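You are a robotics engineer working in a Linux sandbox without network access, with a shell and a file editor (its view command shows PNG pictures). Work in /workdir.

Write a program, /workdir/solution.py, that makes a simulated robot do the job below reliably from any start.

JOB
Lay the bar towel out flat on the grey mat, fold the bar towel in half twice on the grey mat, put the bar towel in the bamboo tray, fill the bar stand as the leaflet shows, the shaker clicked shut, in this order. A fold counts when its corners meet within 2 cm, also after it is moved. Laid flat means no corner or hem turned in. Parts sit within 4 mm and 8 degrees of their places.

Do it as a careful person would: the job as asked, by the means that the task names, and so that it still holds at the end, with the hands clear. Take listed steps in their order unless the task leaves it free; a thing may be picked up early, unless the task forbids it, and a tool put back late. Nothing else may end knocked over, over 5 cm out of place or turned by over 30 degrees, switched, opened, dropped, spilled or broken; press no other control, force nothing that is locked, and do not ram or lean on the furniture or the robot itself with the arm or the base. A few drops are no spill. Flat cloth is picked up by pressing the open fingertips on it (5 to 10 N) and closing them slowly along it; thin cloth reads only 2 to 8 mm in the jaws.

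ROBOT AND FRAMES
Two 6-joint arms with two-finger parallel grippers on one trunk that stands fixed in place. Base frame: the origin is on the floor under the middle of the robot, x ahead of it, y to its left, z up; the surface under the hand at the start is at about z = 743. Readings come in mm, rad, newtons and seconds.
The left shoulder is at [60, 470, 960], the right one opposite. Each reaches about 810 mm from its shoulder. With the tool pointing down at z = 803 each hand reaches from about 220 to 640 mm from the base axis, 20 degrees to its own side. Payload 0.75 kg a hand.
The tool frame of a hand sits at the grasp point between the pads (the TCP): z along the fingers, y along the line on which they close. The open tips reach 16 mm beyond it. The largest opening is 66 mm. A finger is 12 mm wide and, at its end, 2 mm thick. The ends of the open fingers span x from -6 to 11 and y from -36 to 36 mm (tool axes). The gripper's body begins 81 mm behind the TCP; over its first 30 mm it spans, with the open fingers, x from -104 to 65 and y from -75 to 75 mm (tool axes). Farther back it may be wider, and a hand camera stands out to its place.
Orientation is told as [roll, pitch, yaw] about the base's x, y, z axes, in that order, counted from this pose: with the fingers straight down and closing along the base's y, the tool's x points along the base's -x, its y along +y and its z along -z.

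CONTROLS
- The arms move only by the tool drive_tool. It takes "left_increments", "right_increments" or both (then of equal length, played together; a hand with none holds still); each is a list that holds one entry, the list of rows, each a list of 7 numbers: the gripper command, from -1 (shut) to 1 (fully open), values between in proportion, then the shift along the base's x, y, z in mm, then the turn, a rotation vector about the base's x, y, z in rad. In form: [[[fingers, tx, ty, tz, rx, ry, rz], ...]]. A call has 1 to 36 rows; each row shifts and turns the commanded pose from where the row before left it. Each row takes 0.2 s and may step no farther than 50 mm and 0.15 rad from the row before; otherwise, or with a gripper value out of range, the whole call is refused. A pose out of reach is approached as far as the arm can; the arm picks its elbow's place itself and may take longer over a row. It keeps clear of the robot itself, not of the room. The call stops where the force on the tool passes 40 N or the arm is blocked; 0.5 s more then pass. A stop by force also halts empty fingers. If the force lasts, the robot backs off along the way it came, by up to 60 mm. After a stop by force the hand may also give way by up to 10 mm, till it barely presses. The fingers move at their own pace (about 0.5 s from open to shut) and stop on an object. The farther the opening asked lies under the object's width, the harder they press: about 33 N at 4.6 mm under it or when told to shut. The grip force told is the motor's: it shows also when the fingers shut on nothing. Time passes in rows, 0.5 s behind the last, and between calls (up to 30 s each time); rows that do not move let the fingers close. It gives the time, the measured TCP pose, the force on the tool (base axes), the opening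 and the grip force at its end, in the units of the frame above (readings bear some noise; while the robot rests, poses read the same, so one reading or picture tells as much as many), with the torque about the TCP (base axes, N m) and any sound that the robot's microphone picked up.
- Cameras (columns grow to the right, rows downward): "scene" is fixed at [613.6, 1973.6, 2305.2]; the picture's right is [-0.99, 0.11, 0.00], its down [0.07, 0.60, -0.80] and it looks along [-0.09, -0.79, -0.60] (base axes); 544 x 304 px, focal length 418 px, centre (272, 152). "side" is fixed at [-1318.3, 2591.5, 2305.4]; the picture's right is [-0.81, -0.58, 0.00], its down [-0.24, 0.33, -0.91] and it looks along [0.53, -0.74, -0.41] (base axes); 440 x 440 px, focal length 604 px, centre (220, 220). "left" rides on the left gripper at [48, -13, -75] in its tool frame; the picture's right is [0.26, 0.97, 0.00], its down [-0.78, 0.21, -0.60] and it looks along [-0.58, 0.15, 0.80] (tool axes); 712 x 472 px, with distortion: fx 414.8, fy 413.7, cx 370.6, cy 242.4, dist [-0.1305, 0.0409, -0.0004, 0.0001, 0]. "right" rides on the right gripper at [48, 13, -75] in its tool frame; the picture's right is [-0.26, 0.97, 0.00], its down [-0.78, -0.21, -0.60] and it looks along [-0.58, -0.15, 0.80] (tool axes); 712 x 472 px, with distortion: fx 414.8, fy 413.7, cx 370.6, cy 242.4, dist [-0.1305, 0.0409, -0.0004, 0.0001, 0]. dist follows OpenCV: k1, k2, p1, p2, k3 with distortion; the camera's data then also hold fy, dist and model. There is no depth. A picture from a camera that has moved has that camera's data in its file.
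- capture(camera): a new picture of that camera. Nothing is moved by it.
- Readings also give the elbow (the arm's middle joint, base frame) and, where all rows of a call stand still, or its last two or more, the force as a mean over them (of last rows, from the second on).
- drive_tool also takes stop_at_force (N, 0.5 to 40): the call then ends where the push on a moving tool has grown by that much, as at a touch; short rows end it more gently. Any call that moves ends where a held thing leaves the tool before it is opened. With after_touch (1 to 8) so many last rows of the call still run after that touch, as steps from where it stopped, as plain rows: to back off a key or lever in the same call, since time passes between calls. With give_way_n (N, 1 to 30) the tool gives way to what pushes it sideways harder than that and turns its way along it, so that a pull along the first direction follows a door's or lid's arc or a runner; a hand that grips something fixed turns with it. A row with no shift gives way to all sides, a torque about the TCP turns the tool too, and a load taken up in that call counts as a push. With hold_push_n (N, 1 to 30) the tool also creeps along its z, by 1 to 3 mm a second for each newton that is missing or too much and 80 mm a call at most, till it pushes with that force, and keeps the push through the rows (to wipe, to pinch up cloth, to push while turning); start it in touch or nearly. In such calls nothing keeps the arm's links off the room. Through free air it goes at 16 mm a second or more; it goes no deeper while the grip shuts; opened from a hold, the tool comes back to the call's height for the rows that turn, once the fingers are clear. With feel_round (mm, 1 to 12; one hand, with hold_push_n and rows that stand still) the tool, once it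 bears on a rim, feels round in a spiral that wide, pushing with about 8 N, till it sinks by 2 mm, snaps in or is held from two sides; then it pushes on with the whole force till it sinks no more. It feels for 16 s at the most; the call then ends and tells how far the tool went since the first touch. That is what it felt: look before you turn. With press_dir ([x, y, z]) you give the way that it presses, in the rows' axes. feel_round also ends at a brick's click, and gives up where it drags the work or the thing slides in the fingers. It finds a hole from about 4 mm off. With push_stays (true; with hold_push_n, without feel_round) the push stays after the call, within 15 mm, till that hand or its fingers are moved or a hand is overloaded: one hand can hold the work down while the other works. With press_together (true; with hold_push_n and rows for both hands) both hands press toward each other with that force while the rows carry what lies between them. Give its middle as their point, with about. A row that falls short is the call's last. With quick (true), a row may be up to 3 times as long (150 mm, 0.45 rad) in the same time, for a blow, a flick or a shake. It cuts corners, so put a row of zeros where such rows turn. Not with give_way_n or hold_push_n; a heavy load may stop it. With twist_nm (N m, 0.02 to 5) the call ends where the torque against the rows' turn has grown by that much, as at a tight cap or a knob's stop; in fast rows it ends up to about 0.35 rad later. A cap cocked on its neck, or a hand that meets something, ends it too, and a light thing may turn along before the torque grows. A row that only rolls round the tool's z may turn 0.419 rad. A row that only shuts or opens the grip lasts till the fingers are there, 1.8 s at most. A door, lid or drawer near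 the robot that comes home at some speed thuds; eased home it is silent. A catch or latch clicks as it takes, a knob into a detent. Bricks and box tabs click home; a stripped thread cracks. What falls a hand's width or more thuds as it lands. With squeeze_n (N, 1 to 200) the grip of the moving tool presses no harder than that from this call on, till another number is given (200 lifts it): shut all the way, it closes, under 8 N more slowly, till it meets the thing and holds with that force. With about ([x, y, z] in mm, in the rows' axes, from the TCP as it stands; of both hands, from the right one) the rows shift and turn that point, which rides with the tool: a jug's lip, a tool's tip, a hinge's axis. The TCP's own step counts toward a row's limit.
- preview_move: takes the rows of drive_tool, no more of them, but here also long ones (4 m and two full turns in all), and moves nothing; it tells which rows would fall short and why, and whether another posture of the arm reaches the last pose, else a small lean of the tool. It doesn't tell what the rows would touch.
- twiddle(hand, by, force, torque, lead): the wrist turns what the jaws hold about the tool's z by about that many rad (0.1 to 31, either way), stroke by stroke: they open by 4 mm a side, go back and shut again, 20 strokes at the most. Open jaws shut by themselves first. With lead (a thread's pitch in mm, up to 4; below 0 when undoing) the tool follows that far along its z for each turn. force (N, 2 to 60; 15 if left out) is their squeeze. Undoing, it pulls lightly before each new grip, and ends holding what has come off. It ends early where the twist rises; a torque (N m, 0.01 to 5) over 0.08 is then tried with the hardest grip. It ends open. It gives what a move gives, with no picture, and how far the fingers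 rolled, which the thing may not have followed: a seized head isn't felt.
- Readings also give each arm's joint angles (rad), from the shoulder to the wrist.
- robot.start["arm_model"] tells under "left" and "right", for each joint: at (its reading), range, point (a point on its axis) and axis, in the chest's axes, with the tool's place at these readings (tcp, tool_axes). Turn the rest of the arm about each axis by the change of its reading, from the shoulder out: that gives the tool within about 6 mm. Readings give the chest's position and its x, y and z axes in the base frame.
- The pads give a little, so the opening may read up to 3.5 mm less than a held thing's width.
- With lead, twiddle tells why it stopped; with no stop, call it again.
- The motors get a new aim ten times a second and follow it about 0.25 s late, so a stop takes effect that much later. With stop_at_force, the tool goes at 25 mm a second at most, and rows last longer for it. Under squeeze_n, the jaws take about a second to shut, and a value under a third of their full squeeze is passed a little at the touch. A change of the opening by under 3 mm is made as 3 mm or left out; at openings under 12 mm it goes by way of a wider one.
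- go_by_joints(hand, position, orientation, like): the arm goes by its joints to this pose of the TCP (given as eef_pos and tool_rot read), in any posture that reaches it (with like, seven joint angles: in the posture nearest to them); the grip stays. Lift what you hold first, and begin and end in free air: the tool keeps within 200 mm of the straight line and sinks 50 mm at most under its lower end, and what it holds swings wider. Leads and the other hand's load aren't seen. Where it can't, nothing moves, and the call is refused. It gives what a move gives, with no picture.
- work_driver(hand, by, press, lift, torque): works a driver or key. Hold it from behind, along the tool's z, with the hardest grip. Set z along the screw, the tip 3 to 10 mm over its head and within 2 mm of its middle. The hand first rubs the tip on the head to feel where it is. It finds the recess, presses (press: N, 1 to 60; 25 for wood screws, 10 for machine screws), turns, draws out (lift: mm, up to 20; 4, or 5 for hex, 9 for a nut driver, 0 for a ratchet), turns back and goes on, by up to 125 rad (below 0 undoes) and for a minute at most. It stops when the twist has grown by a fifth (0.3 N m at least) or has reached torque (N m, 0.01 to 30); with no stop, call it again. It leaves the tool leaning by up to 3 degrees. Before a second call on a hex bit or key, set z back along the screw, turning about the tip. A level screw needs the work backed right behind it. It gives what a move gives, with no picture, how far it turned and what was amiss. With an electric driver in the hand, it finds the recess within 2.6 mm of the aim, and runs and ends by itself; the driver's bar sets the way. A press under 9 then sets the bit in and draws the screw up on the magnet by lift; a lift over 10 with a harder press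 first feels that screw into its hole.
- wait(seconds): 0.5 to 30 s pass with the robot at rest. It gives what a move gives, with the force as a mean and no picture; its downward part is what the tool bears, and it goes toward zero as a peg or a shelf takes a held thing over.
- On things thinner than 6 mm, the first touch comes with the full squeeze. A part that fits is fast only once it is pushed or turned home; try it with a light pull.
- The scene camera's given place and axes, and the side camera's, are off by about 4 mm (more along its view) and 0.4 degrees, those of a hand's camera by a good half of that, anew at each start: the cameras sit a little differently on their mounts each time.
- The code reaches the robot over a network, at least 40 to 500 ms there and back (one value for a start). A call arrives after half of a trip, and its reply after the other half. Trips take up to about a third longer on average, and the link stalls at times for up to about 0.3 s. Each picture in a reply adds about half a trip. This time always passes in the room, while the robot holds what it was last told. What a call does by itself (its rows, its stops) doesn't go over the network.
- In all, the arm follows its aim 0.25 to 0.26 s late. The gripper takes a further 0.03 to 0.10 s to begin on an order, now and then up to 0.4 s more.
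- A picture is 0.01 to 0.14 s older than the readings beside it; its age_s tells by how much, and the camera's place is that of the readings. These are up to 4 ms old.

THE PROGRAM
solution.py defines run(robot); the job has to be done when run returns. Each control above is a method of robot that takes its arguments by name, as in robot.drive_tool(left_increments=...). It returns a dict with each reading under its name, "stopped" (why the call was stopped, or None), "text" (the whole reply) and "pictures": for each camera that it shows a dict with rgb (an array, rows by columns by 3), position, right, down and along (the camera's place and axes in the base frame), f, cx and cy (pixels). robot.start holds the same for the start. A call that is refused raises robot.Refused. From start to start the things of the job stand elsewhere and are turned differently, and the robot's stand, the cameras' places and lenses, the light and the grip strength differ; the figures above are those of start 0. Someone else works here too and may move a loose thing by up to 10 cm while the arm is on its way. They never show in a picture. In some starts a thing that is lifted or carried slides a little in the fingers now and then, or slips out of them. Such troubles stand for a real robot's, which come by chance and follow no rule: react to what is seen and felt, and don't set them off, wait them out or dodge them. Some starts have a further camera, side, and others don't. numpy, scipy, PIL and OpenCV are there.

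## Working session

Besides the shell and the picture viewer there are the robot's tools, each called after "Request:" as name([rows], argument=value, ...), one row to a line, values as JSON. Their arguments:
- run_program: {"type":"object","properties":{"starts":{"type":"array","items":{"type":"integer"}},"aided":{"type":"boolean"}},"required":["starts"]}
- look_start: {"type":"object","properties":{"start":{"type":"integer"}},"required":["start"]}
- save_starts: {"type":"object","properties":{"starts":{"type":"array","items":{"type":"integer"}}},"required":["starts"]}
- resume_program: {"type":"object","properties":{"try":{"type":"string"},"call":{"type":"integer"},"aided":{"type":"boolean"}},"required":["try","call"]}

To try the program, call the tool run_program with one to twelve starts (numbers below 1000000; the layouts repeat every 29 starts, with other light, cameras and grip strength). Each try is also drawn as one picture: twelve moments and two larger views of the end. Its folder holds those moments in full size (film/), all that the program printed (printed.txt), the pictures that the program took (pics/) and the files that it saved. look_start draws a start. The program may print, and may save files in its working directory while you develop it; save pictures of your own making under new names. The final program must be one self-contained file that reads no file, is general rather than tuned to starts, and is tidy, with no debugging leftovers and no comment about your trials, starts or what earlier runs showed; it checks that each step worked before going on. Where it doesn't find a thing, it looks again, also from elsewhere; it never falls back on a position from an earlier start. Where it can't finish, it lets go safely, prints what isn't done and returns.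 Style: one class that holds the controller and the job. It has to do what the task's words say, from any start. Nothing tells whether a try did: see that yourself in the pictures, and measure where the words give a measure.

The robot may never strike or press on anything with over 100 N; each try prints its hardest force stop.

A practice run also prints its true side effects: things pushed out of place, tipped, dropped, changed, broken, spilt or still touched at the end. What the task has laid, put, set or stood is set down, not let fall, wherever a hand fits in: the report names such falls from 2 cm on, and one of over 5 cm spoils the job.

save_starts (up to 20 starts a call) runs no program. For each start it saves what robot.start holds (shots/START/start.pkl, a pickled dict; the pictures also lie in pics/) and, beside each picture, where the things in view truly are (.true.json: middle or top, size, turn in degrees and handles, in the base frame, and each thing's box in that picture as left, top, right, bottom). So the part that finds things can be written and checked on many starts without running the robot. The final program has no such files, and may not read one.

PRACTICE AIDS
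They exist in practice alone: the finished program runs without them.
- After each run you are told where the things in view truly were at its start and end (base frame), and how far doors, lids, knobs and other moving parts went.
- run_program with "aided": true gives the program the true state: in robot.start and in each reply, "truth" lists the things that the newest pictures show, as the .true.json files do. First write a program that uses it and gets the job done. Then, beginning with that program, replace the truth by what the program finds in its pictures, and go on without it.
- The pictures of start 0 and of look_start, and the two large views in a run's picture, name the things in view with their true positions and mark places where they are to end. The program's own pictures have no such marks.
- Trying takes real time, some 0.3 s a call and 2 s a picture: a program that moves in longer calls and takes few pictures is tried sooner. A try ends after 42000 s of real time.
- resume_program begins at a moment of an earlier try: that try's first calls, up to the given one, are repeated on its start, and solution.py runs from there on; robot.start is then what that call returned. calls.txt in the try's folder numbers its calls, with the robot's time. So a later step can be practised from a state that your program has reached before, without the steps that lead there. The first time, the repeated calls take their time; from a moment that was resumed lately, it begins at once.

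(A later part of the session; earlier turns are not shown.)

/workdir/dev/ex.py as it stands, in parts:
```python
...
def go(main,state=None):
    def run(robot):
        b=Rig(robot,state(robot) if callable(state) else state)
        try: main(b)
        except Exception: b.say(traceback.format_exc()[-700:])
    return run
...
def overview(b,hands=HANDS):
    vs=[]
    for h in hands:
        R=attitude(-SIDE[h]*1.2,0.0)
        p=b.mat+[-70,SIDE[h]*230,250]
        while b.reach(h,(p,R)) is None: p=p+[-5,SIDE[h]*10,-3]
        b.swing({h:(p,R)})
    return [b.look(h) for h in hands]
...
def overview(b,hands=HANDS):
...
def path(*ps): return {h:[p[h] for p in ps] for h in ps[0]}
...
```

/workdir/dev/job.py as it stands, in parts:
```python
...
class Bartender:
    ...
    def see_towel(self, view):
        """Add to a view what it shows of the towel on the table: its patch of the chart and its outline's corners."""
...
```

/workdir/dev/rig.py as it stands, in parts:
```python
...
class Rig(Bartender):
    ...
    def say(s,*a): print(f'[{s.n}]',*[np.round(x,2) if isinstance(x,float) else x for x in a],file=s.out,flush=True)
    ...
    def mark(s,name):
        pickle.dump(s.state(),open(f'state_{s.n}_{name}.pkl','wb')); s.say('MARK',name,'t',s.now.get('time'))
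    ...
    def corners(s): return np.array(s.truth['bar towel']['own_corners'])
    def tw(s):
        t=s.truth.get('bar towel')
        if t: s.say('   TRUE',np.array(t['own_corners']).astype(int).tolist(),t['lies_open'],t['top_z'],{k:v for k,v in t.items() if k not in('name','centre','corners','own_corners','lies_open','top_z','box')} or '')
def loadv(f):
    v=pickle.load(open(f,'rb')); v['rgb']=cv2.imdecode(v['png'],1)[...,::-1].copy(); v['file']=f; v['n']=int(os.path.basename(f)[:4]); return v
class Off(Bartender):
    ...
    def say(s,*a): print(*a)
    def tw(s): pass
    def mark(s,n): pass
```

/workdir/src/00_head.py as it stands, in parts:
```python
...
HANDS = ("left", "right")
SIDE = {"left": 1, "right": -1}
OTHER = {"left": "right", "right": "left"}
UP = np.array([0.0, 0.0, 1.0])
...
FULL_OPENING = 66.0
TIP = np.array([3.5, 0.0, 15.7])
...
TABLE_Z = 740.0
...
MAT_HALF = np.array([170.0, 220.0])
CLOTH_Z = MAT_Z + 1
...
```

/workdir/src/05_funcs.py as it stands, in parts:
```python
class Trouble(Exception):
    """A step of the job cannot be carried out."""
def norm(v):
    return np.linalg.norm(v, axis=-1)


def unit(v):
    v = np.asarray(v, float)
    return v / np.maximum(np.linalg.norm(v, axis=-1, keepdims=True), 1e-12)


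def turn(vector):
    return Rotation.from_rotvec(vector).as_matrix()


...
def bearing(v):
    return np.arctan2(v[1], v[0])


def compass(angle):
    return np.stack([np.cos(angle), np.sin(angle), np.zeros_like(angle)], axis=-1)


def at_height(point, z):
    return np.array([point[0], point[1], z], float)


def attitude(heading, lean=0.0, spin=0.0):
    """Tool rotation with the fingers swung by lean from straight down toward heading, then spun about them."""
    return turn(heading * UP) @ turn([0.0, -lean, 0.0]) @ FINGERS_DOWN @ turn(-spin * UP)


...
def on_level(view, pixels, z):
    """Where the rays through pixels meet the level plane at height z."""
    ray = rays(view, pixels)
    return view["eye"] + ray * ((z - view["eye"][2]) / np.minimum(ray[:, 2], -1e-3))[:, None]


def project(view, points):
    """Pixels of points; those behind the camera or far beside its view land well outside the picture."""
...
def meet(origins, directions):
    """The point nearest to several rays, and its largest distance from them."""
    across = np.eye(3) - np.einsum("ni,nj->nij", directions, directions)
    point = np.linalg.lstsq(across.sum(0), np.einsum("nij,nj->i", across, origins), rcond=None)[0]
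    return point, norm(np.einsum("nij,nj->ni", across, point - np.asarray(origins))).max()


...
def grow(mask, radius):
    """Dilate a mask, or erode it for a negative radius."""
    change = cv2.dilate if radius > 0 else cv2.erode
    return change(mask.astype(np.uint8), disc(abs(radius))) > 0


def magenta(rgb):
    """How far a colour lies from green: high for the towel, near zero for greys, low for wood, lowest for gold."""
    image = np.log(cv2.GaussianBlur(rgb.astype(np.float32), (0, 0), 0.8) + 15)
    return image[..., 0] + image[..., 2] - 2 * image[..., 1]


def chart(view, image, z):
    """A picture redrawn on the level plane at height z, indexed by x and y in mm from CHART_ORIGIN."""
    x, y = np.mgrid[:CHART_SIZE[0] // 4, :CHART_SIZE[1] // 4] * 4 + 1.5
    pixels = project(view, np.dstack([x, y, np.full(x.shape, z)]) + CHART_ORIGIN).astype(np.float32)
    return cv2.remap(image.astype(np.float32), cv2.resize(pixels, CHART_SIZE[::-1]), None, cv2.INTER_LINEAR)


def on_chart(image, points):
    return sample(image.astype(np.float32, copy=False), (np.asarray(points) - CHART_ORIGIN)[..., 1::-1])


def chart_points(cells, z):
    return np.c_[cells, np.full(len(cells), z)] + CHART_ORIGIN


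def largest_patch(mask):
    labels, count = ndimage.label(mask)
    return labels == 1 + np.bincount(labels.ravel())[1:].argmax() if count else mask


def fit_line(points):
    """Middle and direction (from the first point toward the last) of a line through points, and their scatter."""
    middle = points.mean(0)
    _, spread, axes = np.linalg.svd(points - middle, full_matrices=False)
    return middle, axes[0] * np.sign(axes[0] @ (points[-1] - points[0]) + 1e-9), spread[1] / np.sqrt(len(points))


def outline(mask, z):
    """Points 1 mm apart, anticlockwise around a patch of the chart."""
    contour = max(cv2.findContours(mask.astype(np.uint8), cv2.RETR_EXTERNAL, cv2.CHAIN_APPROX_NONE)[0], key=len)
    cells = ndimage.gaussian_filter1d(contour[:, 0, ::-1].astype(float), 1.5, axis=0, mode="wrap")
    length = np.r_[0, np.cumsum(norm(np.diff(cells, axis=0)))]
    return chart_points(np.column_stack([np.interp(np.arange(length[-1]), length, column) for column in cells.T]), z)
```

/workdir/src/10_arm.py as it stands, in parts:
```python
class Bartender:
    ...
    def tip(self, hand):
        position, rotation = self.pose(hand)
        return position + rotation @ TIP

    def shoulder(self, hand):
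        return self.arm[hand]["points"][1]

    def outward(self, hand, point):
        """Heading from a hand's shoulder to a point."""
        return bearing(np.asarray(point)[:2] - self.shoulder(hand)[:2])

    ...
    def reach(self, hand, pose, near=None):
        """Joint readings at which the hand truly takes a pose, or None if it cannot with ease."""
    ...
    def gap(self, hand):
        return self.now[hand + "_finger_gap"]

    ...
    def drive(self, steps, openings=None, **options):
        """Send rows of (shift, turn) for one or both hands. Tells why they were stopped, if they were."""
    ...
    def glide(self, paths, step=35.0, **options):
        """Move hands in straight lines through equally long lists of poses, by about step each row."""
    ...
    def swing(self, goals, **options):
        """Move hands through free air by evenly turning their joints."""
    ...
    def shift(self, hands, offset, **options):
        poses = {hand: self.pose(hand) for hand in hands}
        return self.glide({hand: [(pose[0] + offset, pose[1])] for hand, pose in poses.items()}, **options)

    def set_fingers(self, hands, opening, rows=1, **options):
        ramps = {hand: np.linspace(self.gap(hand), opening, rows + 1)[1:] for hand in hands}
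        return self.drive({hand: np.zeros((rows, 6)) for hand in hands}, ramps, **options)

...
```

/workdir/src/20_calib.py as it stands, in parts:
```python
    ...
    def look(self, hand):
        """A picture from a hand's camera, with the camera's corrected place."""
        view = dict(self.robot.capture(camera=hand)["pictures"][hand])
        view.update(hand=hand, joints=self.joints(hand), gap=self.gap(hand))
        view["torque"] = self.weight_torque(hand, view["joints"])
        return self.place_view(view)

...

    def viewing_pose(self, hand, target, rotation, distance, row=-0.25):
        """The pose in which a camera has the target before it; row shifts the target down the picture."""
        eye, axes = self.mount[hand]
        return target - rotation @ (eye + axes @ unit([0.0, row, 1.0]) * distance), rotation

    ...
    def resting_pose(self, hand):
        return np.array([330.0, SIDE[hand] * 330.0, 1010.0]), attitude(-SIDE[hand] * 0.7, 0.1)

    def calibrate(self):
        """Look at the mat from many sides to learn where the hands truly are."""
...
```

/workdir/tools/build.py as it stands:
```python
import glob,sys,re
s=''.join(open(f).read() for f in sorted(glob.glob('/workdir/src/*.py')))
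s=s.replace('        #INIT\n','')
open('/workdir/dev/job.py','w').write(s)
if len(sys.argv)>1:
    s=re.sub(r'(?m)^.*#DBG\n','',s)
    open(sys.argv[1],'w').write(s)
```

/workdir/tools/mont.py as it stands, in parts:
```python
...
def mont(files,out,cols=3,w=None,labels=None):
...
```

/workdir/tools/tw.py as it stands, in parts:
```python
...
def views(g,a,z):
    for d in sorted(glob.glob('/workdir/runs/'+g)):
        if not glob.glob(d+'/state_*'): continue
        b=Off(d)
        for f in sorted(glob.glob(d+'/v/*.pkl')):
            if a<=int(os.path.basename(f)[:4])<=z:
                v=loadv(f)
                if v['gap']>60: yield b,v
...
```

View /workdir/view/a.jpg

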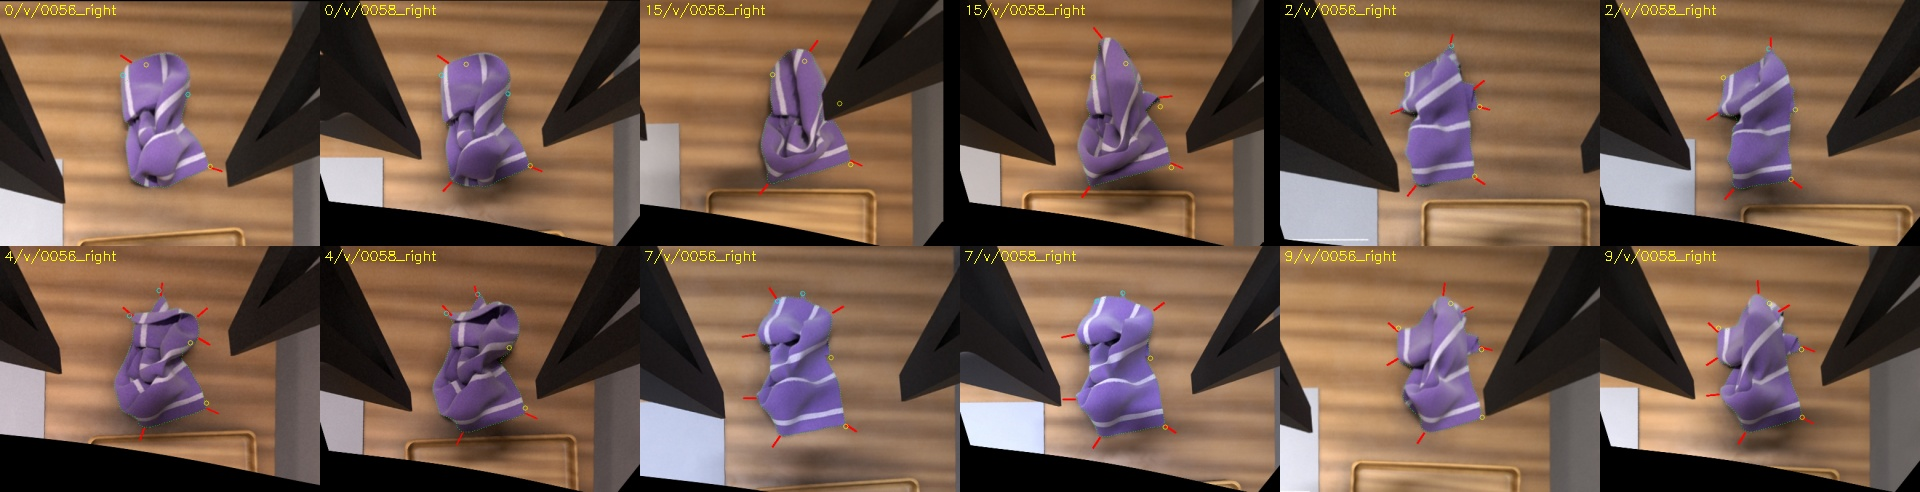

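```bash
cd /workdir && cat > /tmp/f.py <<'E'
import sys; sys.path[:0]=['/workdir/dev','/workdir/tools']
from tw import *
rows=[]
for g in ('008_start*','011_start*'):
  for b,v in views(g,55,200):
    if v['axes'][2,2]>-0.5 or 'bar towel' not in v['truth']: continue
    b.see_towel(v); m=chart(v,magenta(v['rgb']),CLOTH_Z)
    cs=np.array(v['truth']['bar towel']['own_corners'])+b.mat-v['truth']['grey mat']['top']; q=on_level(v,project(v,cs),CLOTH_Z)
    for c in v['corners']:
        e=norm(q-c['point']); s=np.arange(4,45.)
        P=on_chart(m,c['point']+s[:,None,None]*c['sides'][0]+s[None,:,None]*c['sides'][1]); P=np.minimum(P,0.5)
        ex=max(P.mean(0).var(),P.mean(1).var())/(P.var()+1e-3)
        a=np.degrees(np.arccos(c['sides'][0]@c['sides'][1]))
        rows.append((e.min()<8,cs[e.argmin(),2],a,np.degrees(c['angle']),c['scatter'],ex,v['n']))
rows=np.array(rows); np.set_printoptions(precision=2)
sc=rows[:,5]-abs(rows[:,2]-90)/60-rows[:,4]/4
o=np.argsort(-sc)
print(np.c_[rows,sc][o][:60]); print(len(rows),rows[:,0].sum()); print(np.c_[rows,sc][o][60:][rows[o][60:,0]>0])
E
python3 /tmp/f.py
```

```text
[[  1.   744.    91.    98.13   0.43   0.92 145.     0.8 ]
 [  1.   750.    87.72  96.99   0.63   0.93  70.     0.74]
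 [  1.   741.    91.26  97.77   0.51   0.88  57.     0.73]
 [  1.   741.    92.02  97.5    0.46   0.86  58.     0.72]
 [  1.   744.    93.33  92.71   0.66   0.93 120.     0.71]
 [  1.   741.    91.53  98.88   0.5    0.85  58.     0.7 ]
 [  1.   746.    81.92  87.46   0.37   0.93  81.     0.7 ]
 [  1.   746.    96.39 103.1    0.64   0.96  70.     0.69]
 [  1.   747.    95.49 103.99   0.58   0.93  70.     0.69]
 [  1.   741.    91.02  99.41   0.7    0.88  56.     0.69]
 [  0.   741.    94.47 101.16   0.43   0.86  56.     0.68]
 [  1.   743.    84.87  94.98   0.55   0.9   92.     0.67]
 [  1.   741.    95.75  95.98   0.64   0.92  58.     0.66]
 [  1.   741.    93.54  95.86   0.73   0.9   58.     0.66]
 [  0.   741.    95.01 100.54   0.47   0.86  58.     0.66]
 [  0.   741.    91.46 108.28   0.86   0.87  56.     0.63]
 [  1.   752.    96.24 114.27   0.62   0.89  92.     0.63]
 [  1.   741.    92.94  93.27   0.58   0.82  57.     0.62]
 [  0.   745.    92.76 112.96   0.6    0.82  91.     0.62]
 [  1.   746.    99.03 103.55   0.7    0.94  70.     0.62]
 [  1.   741.    94.61  97.64   0.81   0.89  56.     0.61]
 [  1.   741.    86.14  89.86   0.74   0.86  56.     0.61]
 [  1.   746.    78.28  92.03   0.45   0.91  78.     0.6 ]
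 [  1.   741.    86.67  88.89   0.68   0.82  58.     0.6 ]
 [  1.   748.    99.76 109.51   0.66   0.91  70.     0.58]
 [  1.   741.    90.89  95.07   0.83   0.79  56.     0.57]
 [  1.   746.    96.03 105.02   0.78   0.84  92.     0.55]
 [  1.   747.    96.31  98.02   0.99   0.87  91.     0.52]
 [  1.   744.    76.58  82.94   0.45   0.84  81.     0.51]
 [  0.   744.   100.93 126.17   1.14   0.92  92.     0.46]
 [  1.   766.    99.4   99.08   1.14   0.86 144.     0.42]
 [  1.   747.    96.59  98.94   0.84   0.73  92.     0.41]
 [  0.   741.    81.64  96.84   0.99   0.76  58.     0.38]
 [  1.   744.   108.28 105.48   1.09   0.93 144.     0.35]
 [  1.   743.    86.77  80.49   1.24   0.72  91.     0.35]
 [  0.   779.   111.29 103.01   0.74   0.84  70.     0.3 ]
 [  1.   744.    86.39 105.62   0.83   0.56  95.     0.29]
 [  1.   746.    83.96  83.91   1.13   0.67  91.     0.29]
 [  0.   783.    93.95  79.56   1.72   0.78  58.     0.28]
 [  1.   783.    90.05  89.96   1.55   0.67  57.     0.28]
 [  0.   741.   101.66 109.66   1.04   0.72  56.     0.26]
 [  0.   746.    67.62  63.55   0.96   0.87  92.     0.26]
 [  1.   766.   101.64 115.28   0.8    0.62 145.     0.23]
 [  1.   783.    98.98  94.41   1.59   0.76  56.     0.21]
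 [  0.   741.   102.87 110.94   0.92   0.65  58.     0.2 ]
 [  1.   741.   103.08  99.95   1.22   0.72  56.     0.19]
 [  0.   744.    82.2   87.77   0.18   0.36  91.     0.19]
 [  0.   741.    84.12  90.65   0.86   0.48  58.     0.17]
 [  0.   741.    98.08 111.15   1.04   0.54  58.     0.15]
 [  1.   741.    85.37  78.89   2.36   0.79  59.     0.12]
 [  0.   741.    97.97 109.9    1.37   0.59  56.     0.12]
 [  0.   776.    82.92  78.21   1.61   0.63  91.     0.11]
 [  0.   752.   101.47  96.57   1.68   0.71  59.     0.1 ]
 [  1.   741.   107.6  102.17   1.04   0.61  58.     0.06]
 [  0.   747.    85.74 109.48   0.66   0.28  92.     0.05]
 [  0.   757.    77.69  90.07   0.41   0.34  59.     0.03]
 [  0.   753.    97.73 118.76   0.96   0.39  59.     0.02]
 [  0.   749.    87.63  91.54   1.2    0.36  56.     0.02]
 [  0.   745.    93.35 108.2    0.98   0.31  92.     0.01]
 [  0.   750.    92.32 117.42   0.63   0.2   95.     0.01]]
205 69.0
[[  1.   783.    83.88  87.11   1.69   0.52  59.     0.  ]
 [  1.   753.   118.52 126.96   0.87   0.66  57.    -0.03]
 [  1.   753.    87.24  84.71   1.35   0.32  58.    -0.07]
 [  1.   741.    71.44  68.98   2.28   0.81  57.    -0.07]
 [  1.   747.    77.66  84.75   0.67   0.29  92.    -0.08]
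 [  1.   744.    66.55  79.74   0.62   0.44  95.    -0.1 ]
 [  1.   757.    75.36  87.22   0.52   0.26  57.    -0.11]
 [  1.   753.   123.92 129.23   0.72   0.63  59.    -0.11]
 [  1.   753.   120.28 128.27   0.74   0.58  56.    -0.11]
 [  1.   746.   107.81 102.9    0.71   0.33  91.    -0.15]
 [  1.   770.   121.42 114.17   0.82   0.51  81.    -0.21]
 [  1.   741.    72.96  99.78   2.08   0.57  56.    -0.23]
 [  1.   747.    92.4   99.18   2.49   0.41  91.    -0.26]
 [  1.   747.    80.98 102.97   2.37   0.44  91.    -0.31]
 [  1.   753.    72.05  90.89   1.03   0.22 106.    -0.34]
 [  1.   778.   133.32 111.32   1.36   0.7  131.    -0.37]
 [  1.   753.    60.55  55.73   1.91   0.51  56.    -0.46]
 [  1.   741.    81.26  94.57   1.97   0.17  58.    -0.47]
 [  1.   752.    79.31  75.26   2.14   0.23  59.    -0.48]
 [  1.   747.    52.01  66.66   0.58   0.26  95.    -0.52]
 [  1.   744.    71.83  71.58   1.61   0.12  70.    -0.58]
 [  1.   752.   101.26  91.1    2.2    0.14  58.    -0.6 ]
 [  1.   752.   106.03  89.23   1.67   0.04  57.    -0.64]
 [  1.   752.    73.81  67.03   2.41   0.22  57.    -0.65]
 [  1.   747.   108.32  69.58   2.58   0.19  57.    -0.76]
 [  1.   752.   114.84  90.48   1.88   0.04  59.    -0.85]
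 [  1.   741.   143.25 123.87   1.79   0.47  56.    -0.86]
 [  1.   744.    36.47  49.45   0.59   0.15  92.    -0.89]
 [  1.   746.   125.13  96.98   2.31   0.25  92.    -0.91]
 [  1.   741.   136.62 121.68   0.89   0.08  57.    -0.92]
 [  1.   744.   147.23 128.56   0.77   0.12  91.    -1.02]
 [  1.   756.     3.73  45.44   1.61   0.38 144.    -1.46]]
```

```bash
cd /workdir && tail -6 runs/011_start4/out.txt | cut -c1-200; python3 - <<'E'
import re
s=open('src/00_head.py').read()
s+='''
TOWEL_HALF = np.array([120.0, 170.0])
PINCH_DEPTH = 32.0
CLOTH_GAP = 0.25
'''
open('src/00_head.py','w').write(s)
E
cat > src/30_cloth_vision.py <<'E'

    # ------------------------------------------------------------------ seeing the towel

    def look_at(self, hand, target, heading, distance=450.0):
        """A picture of a place, as steeply from above as the arm allows, between its open fingers."""
        for lean in np.arange(-0.1, 0.95, 0.1):
            pose = self.viewing_pose(hand, target, attitude(heading, lean), distance)
            if self.reach(hand, pose) is not None:
                break
        self.opening[hand] = FULL_OPENING
        self.swing({hand: pose})
        return self.look(hand)

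    def see_towel(self, view):
        """Add to a view what it shows of the towel on the table: its patch of the chart and its outline's corners."""
        seen = view["seen"] = chart(view, ~self.finger_shadow[view["hand"]], CLOTH_Z) > 0.99
        view["tint"] = np.minimum(chart(view, magenta(view["rgb"]), CLOTH_Z), 0.5)
        purple = grow(grow((view["tint"] > 0.33) & seen, -1), 1)
        towel = view["towel"] = ndimage.binary_fill_holes(largest_patch(grow(grow(purple, 9), -9)))
        view.update(middle=None, corners=[])
        if towel.sum() > 1500:
            view["middle"] = chart_points(np.argwhere(towel), CLOTH_Z).mean(0)
            view["outline"] = outline(towel, CLOTH_Z)
            view["free"] = on_chart(grow(seen, -4), view["outline"]) > 0.5
            view["corners"] = list(self.outline_corners(view))
        return view

    @staticmethod
    def outline_corners(view):
        """The towel's own corners, lying flat, score over 0.45: square, straight, with a stripe along one side."""
        points = view["outline"]
        ahead, behind = np.roll(points, -22, 0) - points, np.roll(points, 22, 0) - points
        angles = (bearing(behind.T) - bearing(ahead.T)) % (2 * np.pi)
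        sharpest = (angles < 2.4) & (angles == ndimage.minimum_filter1d(angles, 31, mode="wrap"))
        for i in np.flatnonzero(sharpest & ndimage.minimum_filter1d(view["free"], 41, mode="wrap")):
            lines = [fit_line(points[(i + way * np.arange(5, 35)) % len(points)]) for way in (1, -1)]
            middles, sides, scatter = map(np.array, zip(*lines))
            point = meet(middles, sides)[0]
            point = point if norm(point - points[i]) < 6 else points[i]
            steps = np.arange(4.0, 45.0)[:, None]
            patch = on_chart(view["tint"], point + steps[:, None] * sides[0] + steps * sides[1])
            striped = max(patch.mean(0).var(), patch.mean(1).var()) / (patch.var() + 1e-3)
            yield {"point": point, "inward": turn(angles[i] / 2 * UP) @ unit(ahead[i]),
                   "score": striped - abs(sides[0] @ sides[1]) - scatter.max() / 4}

    @staticmethod
    def stripe_direction(view, around, radius):
        """The way that the towel's stripes mostly run near a point."""
        cells = np.argwhere(grow(view["towel"], -5))
        cells = tuple(cells[norm(chart_points(cells, around[2]) - around) < radius].T)
        slope = [ndimage.gaussian_filter(view["tint"], 2, order)[cells] for order in ((1, 0), (0, 1))]
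        return compass(np.angle(((slope[0] + 1j * slope[1]) ** 2).sum()) / 2 + np.pi / 2)

    def find_towel(self):
        """A view that has the towel in its middle, wherever on the table it lies."""
        for hand, (x, y), heading in (("right", (160, -360), 0.1), ("right", (0, -60), 1.3), ("left", (0, 60), -1.3),
                                      ("right", (-40, -400), -0.3), ("right", (220, -100), 0.7),
                                      ("right", (200, -560), -0.3), ("left", (0, 300), 0.0)):
            view = self.see_towel(self.look_at(hand, self.mat + [x, y, 0], heading))
            if view["middle"] is not None:
                if view["middle"][1] < self.mat[1] - 250:
                    heading = self.outward(hand, view["middle"])
                view = self.see_towel(self.look_at(hand, view["middle"], heading))
            if view["middle"] is not None:
                return view
        raise Trouble("the towel is not to be seen")
E
sed -i 's/distance, row=-0.25):/distance, row=-0.15):/' src/20_calib.py
cat > src/40_towel.py <<'E'

    # ------------------------------------------------------------------ handling cloth

    def ground(self, point):
        """Height of cloth that lies at a place."""
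        return CLOTH_Z if (np.abs(point - self.mat)[:2] < MAT_HALF + 10).all() else TABLE_Z + 1

    def touch_pose(self, hand, point, heading):
        """Both fingertips level at a point, closing across heading or nearly so. None if out of reach."""
        choices = [(skew, lean, back) for skew in np.linspace(-0.6, 0.6, 7) for lean in np.linspace(0, 0.7, 8)
                   for back in (0, 1)]
        for skew, lean, back in sorted(choices, key=lambda c: abs(c[0]) + 0.7 * c[1] + 0.6 * c[2]):
            rotation = attitude(heading + skew + np.pi * back, lean)
            position = point - rotation @ (TIP + [5.0 * (lean > 0), 0, 0])
            if all(self.reach(hand, (position + rise * UP, rotation)) is not None for rise in (-10, 70)):
                return position, rotation
        return None

    def aloft(self, hand, point, heading=None):
        """A pose at a point in the air, leaning no more than it takes to get there."""
        point = np.asarray(point, float)
        for lean in np.arange(0.1, 1.3, 0.1):
            rotation = attitude(self.outward(hand, point) if heading is None else heading, lean)
            if self.reach(hand, (point + 15 * unit(point - self.shoulder(hand)), rotation)) is not None:
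                break
        return point, rotation

    def corner_pose(self, hand, corner):
        point = corner["point"] + PINCH_DEPTH * corner["inward"]
        return self.touch_pose(hand, at_height(point, self.ground(point)), bearing(corner["inward"]))

    def check_hold(self, hands):
        for hand in hands:
            if self.gap(hand) < CLOTH_GAP:
                raise Trouble(f"the towel is not in the {hand} hand")

    def pinch(self, goals, opening=FULL_OPENING):
        """Press the open fingertips on the cloth, close them slowly along it and lift it a little."""
        if any(pose is None for pose in goals.values()):
            raise Trouble("the towel is out of reach")
        self.opening.update({hand: opening for hand in goals})
        self.swing({hand: (position + 70 * UP, rotation) for hand, (position, rotation) in goals.items()})
        for rise in (14, 4):
            self.glide({hand: [(position + rise * UP, rotation)] for hand, (position, rotation) in goals.items()}, 30)
        ramp = np.r_[[opening] * 4, np.arange(opening - 10, 2, -10), 0, 0]
        if self.drive({hand: np.zeros((len(ramp), 6)) for hand in goals}, {hand: ramp for hand in goals},
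                      hold_push_n=6, press_dir=[0, 0, -1]):
            self.set_fingers(goals, 0, 3)
        self.shift(goals, 25 * UP, step=15)
        self.say('pinch', {h: self.gap(h) for h in goals})  #DBG
        self.check_hold(goals)

    def carry(self, stations, step=30.0, **options):
        """Lead the hands that hold the towel through a list of poses by hand."""
        for _ in range(2):
            stopped = self.glide({hand: [poses[hand] for poses in stations] for hand in stations[0]}, step, **options)
            self.check_hold(stations[0])
            if not stopped:
                return
            hand = next(iter(stations[0]))
            stations = stations[np.argmin([norm(poses[hand][0] - self.pose(hand)[0]) for poses in stations]):]
        raise Trouble("the hands were stopped while they carried the towel")

    def let_go(self, hands):
        self.set_fingers(hands, FULL_OPENING, 3)
        self.shift(hands, 60 * UP)

    # ------------------------------------------------------------------ spreading the towel

    def take_any_corner(self, view):
        """Pick the towel up where its outline looks most like one of its corners. Tells the hand."""
        hands = HANDS if view["middle"][1] > self.mat[1] + 120 else HANDS[::-1]
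        middle = {"point": view["middle"], "inward": compass(self.outward(hands[0], view["middle"]))}
        for corner in sorted(view["corners"], key=lambda c: self.dice.uniform(0, 0.2) - c["score"]) + [middle]:
            for hand in hands:
                pose = self.corner_pose(hand, corner)
                if pose is not None:
                    self.say('take', hand, corner)  #DBG
                    self.swing({OTHER[hand]: self.resting_pose(OTHER[hand])})
                    self.pinch({hand: pose})
                    return hand
        raise Trouble("the towel is out of reach")

    def trail(self, hand):
        """Let the towel hang from one hand, then draw it over the mat so that its far end lies stretched out."""
        x, first = self.mat[0] - 60, -SIDE[hand] * 90
        last = self.mat[1] + 180 if hand == "left" else 0.4 * self.mat[1] - 280
        low = max(840, 1130 - 0.8 * abs(last - first))
        self.swing({OTHER[hand]: self.resting_pose(OTHER[hand])})
        position = self.pose(hand)[0]
        self.swing({hand: self.aloft(hand, [min(position[0], 540), position[1], 1130])})
        self.check_hold([hand])
        self.carry([{hand: self.aloft(hand, [x, first, 1190])}], 45)
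        self.carry([{hand: self.aloft(hand, point)} for point in np.linspace([x, first, 1150], [x, last, low], 3)])

    def hold_diagonal(self, holder):
        """Pass the towel from hand to hand by its far end until they hold opposite corners.

        Tells the hand whose long hem will then hang on the robot's side.
        """
        for _ in range(4):
            self.trail(holder)
            hand, held = OTHER[holder], self.tip(holder)
            view = self.see_towel(self.look_at(hand, at_height(held + [0, SIDE[hand] * 290, 0], CLOTH_Z), -SIDE[hand] * 1.4))
            if not view["corners"]:
                raise Trouble("the towel's far end is not to be seen")
            end = max(view["corners"], key=lambda c: SIDE[hand] * c["point"][1] + 25 * c["score"])
            along = self.stripe_direction(view, end["point"], 180)
            self.say('end', end, 'len', norm(end["point"] - held), 'stripes', along); self.tw()  #DBG
            self.pinch({hand: self.corner_pose(hand, end)})
            if norm(end["point"] - held) > 2 * norm(TOWEL_HALF) - 65:
                return holder if along[0] * along[1] * SIDE[holder] > 0 else hand
            middle = (held + self.tip(hand)) / 2
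            self.carry([{holder: self.aloft(holder, at_height(middle + [0, SIDE[holder] * 120, 0], 800)),
                         hand: self.aloft(hand, at_height(middle + [0, SIDE[hand] * 160, 0], 820))}])
            self.let_go([holder])
            holder = hand
        raise Trouble("no two opposite corners of the towel were found")

    def pair(self, middle, half, heading):
        """Poses of both hands beside a point, turned toward each other by heading."""
        return {hand: self.aloft(hand, middle + [0, SIDE[hand] * half, 0], -SIDE[hand] * heading) for hand in HANDS}

    def hold_long_hem(self, keeper):
        """Lay the towel down doubled along its diagonal; one hand then changes over to the upper flap's corner."""
        half = norm(TOWEL_HALF) - PINCH_DEPTH - 3
        wipes = ((40, 300), (80, 230), (-40, 110), (-130, 100), (-130, 280), (-110, 230), (40, 60), (100, 30))
        self.carry([self.pair(self.mat + [x, -30, z], half, 1.5) for x, z in wipes])
        hand = OTHER[keeper]
        self.let_go([hand])
        expected = at_height(self.tip(keeper) + [-180, SIDE[hand] * 245, 0], CLOTH_Z)
        view = self.see_towel(self.look_at(hand, expected + [30, 0, 0], -SIDE[hand] * 1.3, 400))
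        near = [c for c in view["corners"] if norm(c["point"] - expected) < 85]
        self.say('flap', keeper, expected, near); self.tw(); self.mark('W')  #DBG
        if not near:
            raise Trouble("the corner of the towel's upper flap is hidden")
        corner = max(near, key=lambda c: c["score"] - norm(c["point"] - expected) / 100)
        self.pinch({hand: self.corner_pose(hand, corner)})

    def towel_place(self):
        """Where the flat towel's middle belongs: on the mat, with all corners in easy reach."""
        return at_height(self.mat + [-25, np.clip(-0.5 * self.mat[1] - 15, -25, 25), 0], CLOTH_Z)

    def lay_out(self):
        """Let the towel hang from its long hem and draw it down onto the mat."""
        half = TOWEL_HALF[1] - 1.3 * PINCH_DEPTH
        way = ((60, 330), (170, 300), (170, 260), (60, 130), (-40, 50), (-97, 28))
        self.carry([self.pair(self.towel_place() + [x, 0, z], half, 0.8) for x, z in way])
        self.tw()  #DBG
        self.let_go(HANDS)
E
sed -i 's/^        #INIT/        self.dice = np.random.default_rng(0)\n        #INIT/' src/10_arm.py
python3 tools/build.py
cat > solution.py <<'E'
import sys; sys.path.insert(0,'/workdir/dev')
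from ex import *
def main(b):
    b.calibrate()
    b.swing({h:b.resting_pose(h) for h in HANDS}); b.mark('cal')
    b.hold_long_hem(b.hold_diagonal(b.take_any_corner(b.find_towel())))
    b.lay_out()
    overview(b); b.tw(); b.mark('laid')
run=go(main)
E
```

```text
[139]    TRUE [[271, 92, 849], [268, 190, 1056], [257, -64, 831], [277, -204, 1045]] 0.21 1056.0 
[139] MARK W t 223.7
[139] 3.4 0.3 [ 3.4 -2.2  0.6] [-2.5 -2.8 -3.1]
[140] 3.4 0.3
[145]    TRUE [[366, 87, 766], [535, 204, 762], [319, -73, 744], [532, -207, 756]] 0.5 775.0 
[145] MARK laid t 232.9
```

Request:
run_program(starts=[0,2,4,7,9,15], aided=true)

```text
start 0: the program ran to its end; ended at 192 s after 92 calls; force stops 0; side effects: none; picture: runs/012_start0/film.png
truly, at the start (base frame, mm): bar towel middle [674.0, -397.0, 763.0], its own corners [[721.0, -451.0, 752.0], [776.0, -385.0, 743.0], [745.0, -347.0, 758.0], [612.0, -490.0, 741.0]], 19% lying open; grey mat top [456.0, -30.0, 743.0], turned -90.0 degrees; towel tray top [392.0, -413.0, 746.0], turned -86.0 degrees; bamboo bar stand middle [597.0, 416.0, 755.0], turned 65.0 degrees; gold shaker tin middle [389.0, 514.0, 790.0], turned -4.0 degrees; gold jigger middle [357.0, 265.0, 777.0], turned -46.0 degrees; small bitters bottle middle [382.0, 429.0, 785.0], turned 95.0 degrees; wooden muddler middle [327.0, 443.0, 802.0], turned -121.0 degrees; gold strainer dome middle [447.0, 260.0, 764.0], turned -162.0 degrees; gold shaker cap middle [418.0, 361.0, 751.0], turned 12.0 degrees
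truly, at the end (base frame, mm): bar towel middle [430.0, -21.0, 751.0], its own corners [[307.0, 131.0, 756.0], [539.0, 168.0, 744.0], [554.0, -183.0, 744.0], [308.0, -176.0, 771.0]], 72% lying open; grey mat top [456.0, -30.0, 743.0], turned -90.0 degrees; towel tray top [392.0, -413.0, 746.0], turned -86.0 degrees; bamboo bar stand middle [597.0, 416.0, 755.0], turned 65.0 degrees; gold shaker tin middle [389.0, 514.0, 790.0], turned -4.0 degrees; gold jigger middle [357.0, 265.0, 777.0], turned -46.0 degrees; small bitters bottle middle [382.0, 429.0, 785.0], turned 95.0 degrees; wooden muddler middle [327.0, 443.0, 802.0], turned -121.0 degrees; gold strainer dome middle [447.0, 260.0, 764.0], turned -162.0 degrees; gold shaker cap middle [418.0, 361.0, 751.0], turned 12.0 degrees; bamboo tray middle [392.0, -413.0, 751.0], turned -86.0 degrees

start 2: the program ran to its end; ended at 170 s after 92 calls; force stops 0; side effects: none; picture: runs/012_start2/film.png
truly, at the start (base frame, mm): bar towel middle [650.0, -303.0, 761.0], its own corners [[672.0, -366.0, 741.0], [760.0, -320.0, 753.0], [725.0, -247.0, 741.0], [558.0, -358.0, 741.0]], 18% lying open; grey mat top [456.0, 20.0, 743.0], turned -90.0 degrees; towel tray top [409.0, -406.0, 746.0], turned -90.0 degrees; bamboo bar stand middle [585.0, 359.0, 755.0], turned -103.0 degrees; gold shaker tin middle [473.0, 456.0, 790.0], turned 80.0 degrees; gold jigger middle [283.0, 460.0, 777.0], turned -109.0 degrees; small bitters bottle middle [424.0, 367.0, 785.0], turned -136.0 degrees; wooden muddler middle [399.0, 477.0, 802.0], turned -111.0 degrees; gold strainer dome middle [332.0, 303.0, 764.0], turned 111.0 degrees; gold shaker cap middle [343.0, 389.0, 751.0], turned 114.0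 degrees; bamboo tray middle [409.0, -406.0, 751.0], turned -90.0 degrees
truly, at the end (base frame, mm): bar towel middle [443.0, -4.0, 752.0], its own corners [[310.0, 140.0, 768.0], [552.0, 128.0, 744.0], [555.0, -145.0, 744.0], [302.0, -151.0, 744.0]], 69% lying open; grey mat top [456.0, 20.0, 743.0], turned -90.0 degrees; towel tray top [409.0, -406.0, 746.0], turned -90.0 degrees; bamboo bar stand middle [585.0, 359.0, 755.0], turned -103.0 degrees; gold shaker tin middle [473.0, 456.0, 790.0], turned 80.0 degrees; gold jigger middle [283.0, 460.0, 777.0], turned -109.0 degrees; small bitters bottle middle [424.0, 367.0, 785.0], turned -136.0 degrees; wooden muddler middle [399.0, 477.0, 802.0], turned -111.0 degrees; gold strainer dome middle [332.0, 303.0, 764.0], turned 111.0 degrees; gold shaker cap middle [343.0, 389.0, 751.0], turned 114.0 degrees; bamboo tray middle [409.0, -406.0, 751.0], turned -90.0 degrees

start 4: the program ran to its end; ended at 152 s after 92 calls; force stops 0; side effects: none; picture: runs/012_start4/film.png
truly, at the start (base frame, mm): bar towel middle [574.0, -377.0, 762.0], its own corners [[602.0, -438.0, 741.0], [679.0, -386.0, 752.0], [619.0, -339.0, 783.0], [503.0, -465.0, 741.0]], 20% lying open; grey mat top [406.0, 20.0, 743.0], turned -90.0 degrees; towel tray top [351.0, -410.0, 746.0], turned -87.0 degrees; bamboo bar stand middle [532.0, 439.0, 755.0], turned -79.0 degrees; gold shaker tin middle [321.0, 516.0, 790.0], turned 97.0 degrees; gold jigger middle [304.0, 293.0, 777.0], turned -1.0 degrees; small bitters bottle middle [261.0, 349.0, 785.0], turned -117.0 degrees; wooden muddler middle [323.0, 364.0, 802.0], turned -93.0 degrees; gold strainer dome middle [423.0, 384.0, 764.0], turned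 87.0 degrees; gold shaker cap middle [534.0, 273.0, 751.0], turned 31.0 degrees; bamboo tray middle [351.0, -410.0, 751.0], turned -87.0 degrees
truly, at the end (base frame, mm): bar towel middle [371.0, 27.0, 750.0], its own corners [[250.0, 150.0, 758.0], [466.0, 163.0, 744.0], [514.0, -137.0, 745.0], [267.0, -143.0, 768.0]], 75% lying open; grey mat top [406.0, 20.0, 743.0], turned -90.0 degrees; towel tray top [351.0, -410.0, 746.0], turned -87.0 degrees; bamboo bar stand middle [532.0, 439.0, 755.0], turned -79.0 degrees; gold shaker tin middle [321.0, 516.0, 790.0], turned 97.0 degrees; gold jigger middle [304.0, 293.0, 777.0], turned -1.0 degrees; small bitters bottle middle [261.0, 349.0, 785.0], turned -117.0 degrees; wooden muddler middle [323.0, 364.0, 802.0], turned -93.0 degrees; gold strainer dome middle [423.0, 384.0, 764.0], turned 87.0 degrees; gold shaker cap middle [534.0, 273.0, 751.0], turned 31.0 degrees; bamboo tray middle [351.0, -410.0, 751.0], turned -87.0 degrees

start 7: the program ran to its end; ended at 139 s after 93 calls; force stops 0; side effects: none; picture: runs/012_start7/film.png
truly, at the start (base frame, mm): bar towel middle [628.0, -363.0, 759.0], its own corners [[649.0, -423.0, 741.0], [735.0, -376.0, 762.0], [731.0, -336.0, 753.0], [536.0, -448.0, 741.0]], 22% lying open; grey mat top [406.0, -30.0, 743.0], turned -90.0 degrees; towel tray top [331.0, -431.0, 746.0], turned -87.0 degrees; bamboo bar stand middle [560.0, 375.0, 755.0], turned -62.0 degrees; gold shaker tin middle [309.0, 459.0, 790.0], turned 8.0 degrees; gold jigger middle [305.0, 235.0, 777.0], turned 109.0 degrees; small bitters bottle middle [520.0, 221.0, 785.0], turned 57.0 degrees; wooden muddler middle [285.0, 357.0, 802.0], turned -82.0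 degrees; gold strainer dome middle [362.0, 344.0, 764.0], turned -34.0 degrees; gold shaker cap middle [275.0, 307.0, 751.0], turned -90.0 degrees; bamboo tray middle [331.0, -431.0, 751.0], turned -87.0 degrees
truly, at the end (base frame, mm): bar towel middle [366.0, -3.0, 750.0], its own corners [[231.0, 120.0, 767.0], [464.0, 88.0, 744.0], [510.0, -164.0, 744.0], [250.0, -147.0, 759.0]], 71% lying open; grey mat top [406.0, -30.0, 743.0], turned -90.0 degrees; towel tray top [331.0, -431.0, 746.0], turned -87.0 degrees; bamboo bar stand middle [560.0, 375.0, 755.0], turned -62.0 degrees; gold shaker tin middle [309.0, 459.0, 790.0], turned 8.0 degrees; gold jigger middle [305.0, 235.0, 777.0], turned 109.0 degrees; small bitters bottle middle [520.0, 221.0, 785.0], turned 57.0 degrees; wooden muddler middle [285.0, 357.0, 802.0], turned -82.0 degrees; gold strainer dome middle [362.0, 344.0, 764.0], turned -34.0 degrees; gold shaker cap middle [275.0, 307.0, 751.0], turned -90.0 degrees; bamboo tray middle [331.0, -431.0, 751.0], turned -87.0 degrees

start 9: the program ran to its end; ended at 173 s after 92 calls; force stops 0; side effects: none; picture: runs/012_start9/film.png
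truly, at the start (base frame, mm): bar towel middle [655.0, -443.0, 762.0], its own corners [[687.0, -516.0, 741.0], [755.0, -463.0, 749.0], [722.0, -380.0, 741.0], [576.0, -517.0, 741.0]], 20% lying open; grey mat top [456.0, -30.0, 743.0], turned -90.0 degrees; towel tray top [390.0, -433.0, 746.0], turned -93.0 degrees; bamboo bar stand middle [623.0, 327.0, 755.0], turned -71.0 degrees; gold shaker tin middle [477.0, 483.0, 790.0], turned 171.0 degrees; gold jigger middle [407.0, 300.0, 777.0], turned -139.0 degrees; small bitters bottle middle [298.0, 330.0, 785.0], turned -141.0 degrees; wooden muddler middle [306.0, 410.0, 802.0], turned -61.0 degrees; gold strainer dome middle [427.0, 388.0, 764.0], turned 90.0 degrees; gold shaker cap middle [484.0, 257.0, 751.0], turned 93.0 degrees; bamboo tray middle [390.0, -433.0, 751.0], turned -93.0 degrees
truly, at the end (base frame, mm): bar towel middle [441.0, -26.0, 752.0], its own corners [[298.0, 104.0, 774.0], [516.0, 140.0, 752.0], [563.0, -197.0, 744.0], [311.0, -136.0, 744.0]], 70% lying open; grey mat top [456.0, -30.0, 743.0], turned -90.0 degrees; towel tray top [390.0, -433.0, 746.0], turned -93.0 degrees; bamboo bar stand middle [623.0, 327.0, 755.0], turned -71.0 degrees; gold shaker tin middle [477.0, 483.0, 790.0], turned 171.0 degrees; gold jigger middle [407.0, 300.0, 777.0], turned -139.0 degrees; small bitters bottle middle [298.0, 330.0, 785.0], turned -141.0 degrees; wooden muddler middle [306.0, 410.0, 802.0], turned -61.0 degrees; gold strainer dome middle [427.0, 388.0, 764.0], turned 90.0 degrees; gold shaker cap middle [484.0, 257.0, 751.0], turned 93.0 degrees; bamboo tray middle [390.0, -433.0, 751.0], turned -93.0 degrees

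start 15: the program ran to its end; ended at 142 s after 90 calls; force stops 0; side effects: none; picture: runs/012_start15/film.png
truly, at the start (base frame, mm): bar towel middle [577.0, -488.0, 761.0], its own corners [[611.0, -560.0, 741.0], [681.0, -503.0, 741.0], [658.0, -450.0, 742.0], [511.0, -578.0, 741.0]], 20% lying open; grey mat top [406.0, -80.0, 743.0], turned -90.0 degrees; towel tray top [356.0, -472.0, 746.0], turned -91.0 degrees; bamboo bar stand middle [551.0, 321.0, 755.0], turned -87.0 degrees; gold shaker tin middle [409.0, 382.0, 790.0], turned -158.0 degrees; gold jigger middle [336.0, 318.0, 777.0], turned 172.0 degrees; small bitters bottle middle [276.0, 428.0, 785.0], turned -103.0 degrees; wooden muddler middle [407.0, 236.0, 802.0], turned -87.0 degrees; gold strainer dome middle [340.0, 218.0, 764.0], turned 91.0 degrees; bamboo tray middle [356.0, -472.0, 751.0], turned -91.0 degrees
truly, at the end (base frame, mm): bar towel middle [381.0, -46.0, 750.0], its own corners [[257.0, 111.0, 758.0], [494.0, 88.0, 745.0], [510.0, -226.0, 744.0], [259.0, -199.0, 751.0]], 74% lying open; grey mat top [406.0, -80.0, 743.0], turned -90.0 degrees; towel tray top [356.0, -472.0, 746.0], turned -91.0 degrees; bamboo bar stand middle [551.0, 321.0, 755.0], turned -87.0 degrees; gold shaker tin middle [409.0, 382.0, 790.0], turned -158.0 degrees; gold jigger middle [336.0, 318.0, 777.0], turned 172.0 degrees; small bitters bottle middle [276.0, 428.0, 785.0], turned -103.0 degrees; wooden muddler middle [407.0, 236.0, 802.0], turned -87.0 degrees; gold strainer dome middle [340.0, 218.0, 764.0], turned 91.0 degrees; gold shaker cap middle [236.0, 205.0, 751.0], turned -177.0 degrees; bamboo tray middle [356.0, -472.0, 751.0], turned -91.0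 degrees
```

```bash
cd /workdir; python3 tools/tw.py '012_start*' 75 200 6 320; grep -h pinch runs/012*/out.txt | tr '\n' ' '
```

```text
18 0.07575035095214844
[64] pinch {'right': 2.8} [75] pinch {'left': 2.4} [86] pinch {'left': 3.2} [62] pinch {'right': 2.6} [73] pinch {'left': 3.0} [84] pinch {'left': 3.4} [64] pinch {'right': 2.9} [75] pinch {'left': 2.6} [86] pinch {'left': 3.2} [64] pinch {'right': 2.5} [75] pinch {'left': 2.2} [86] pinch {'left': 2.5} [64] pinch {'right': 2.6} [75] pinch {'left': 2.6} [87] pinch {'left': 2.6} [64] pinch {'right': 2.6} [75] pinch {'left': 2.9} [86] pinch {'left': 2.9} 
```

View /workdir/view/a.jpg

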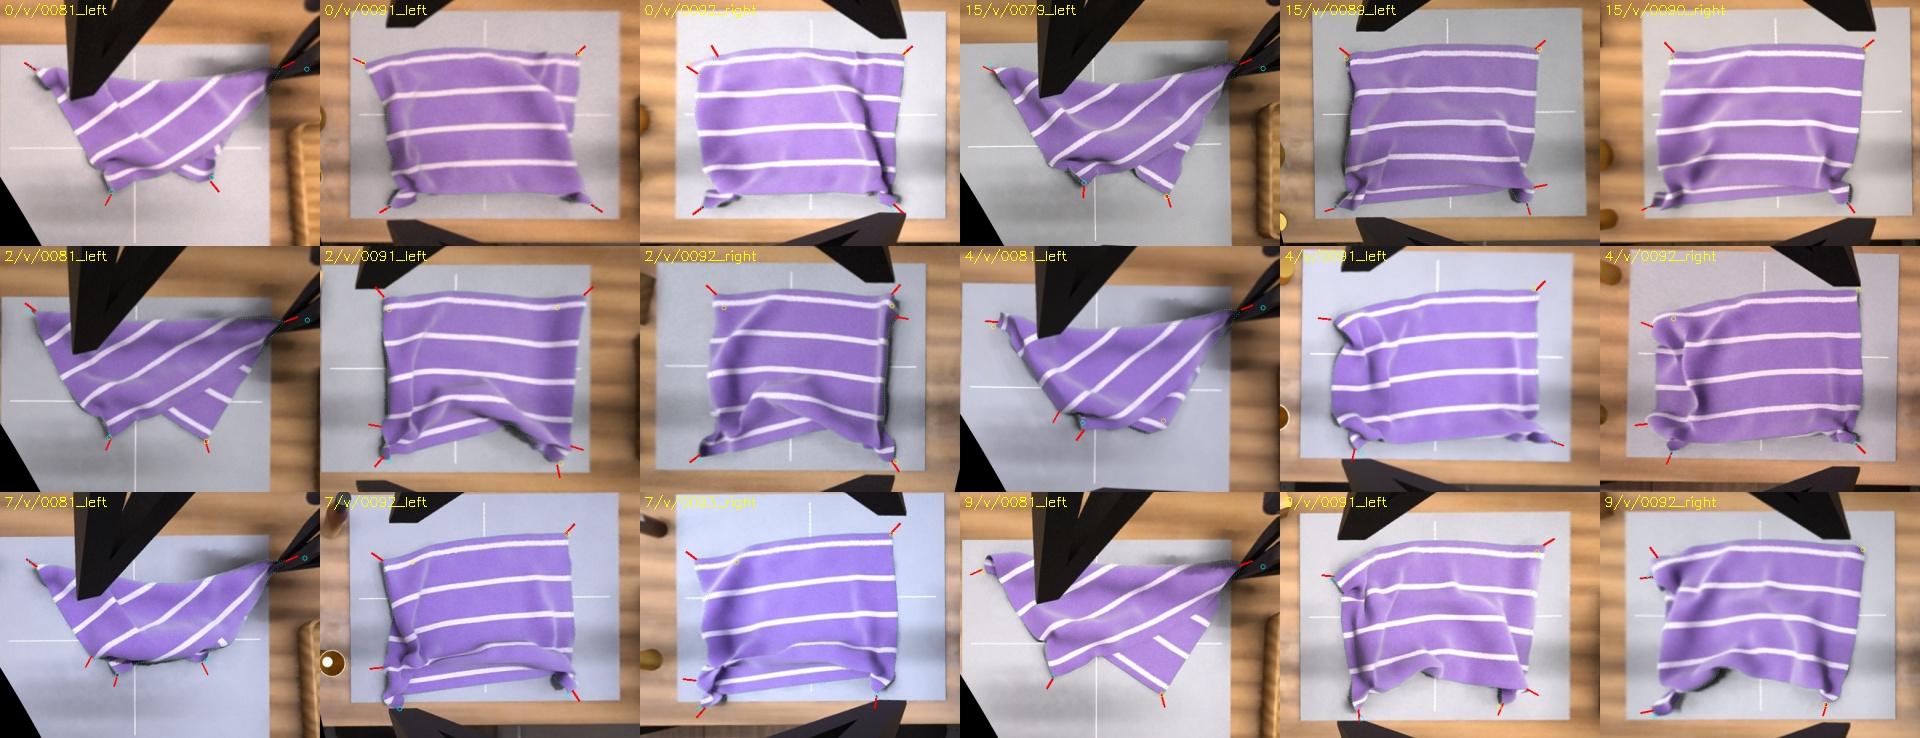

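```bash
cd /workdir
python3 - <<'E'
import sys; sys.path[:0]=['/workdir/dev','/workdir/tools']
from rig import *; from mont import mont
ims=[]
for f in ('0/v/0091_left','0/v/0092_right','2/v/0091_left','2/v/0092_right','9/v/0091_left','4/v/0091_left'):
    v=loadv(f'/workdir/runs/012_start{f}.pkl'); c=project(v,np.array(v['truth']['bar towel']['centre'])).astype(int)
    ims.append(v['rgb'][max(0,c[1]-150):c[1]+100,c[0]-160:c[0]+160][::-1,::-1,::-1])
mont(ims,'/workdir/view/a.jpg',3,640)
E
```

```text
(no output)
```

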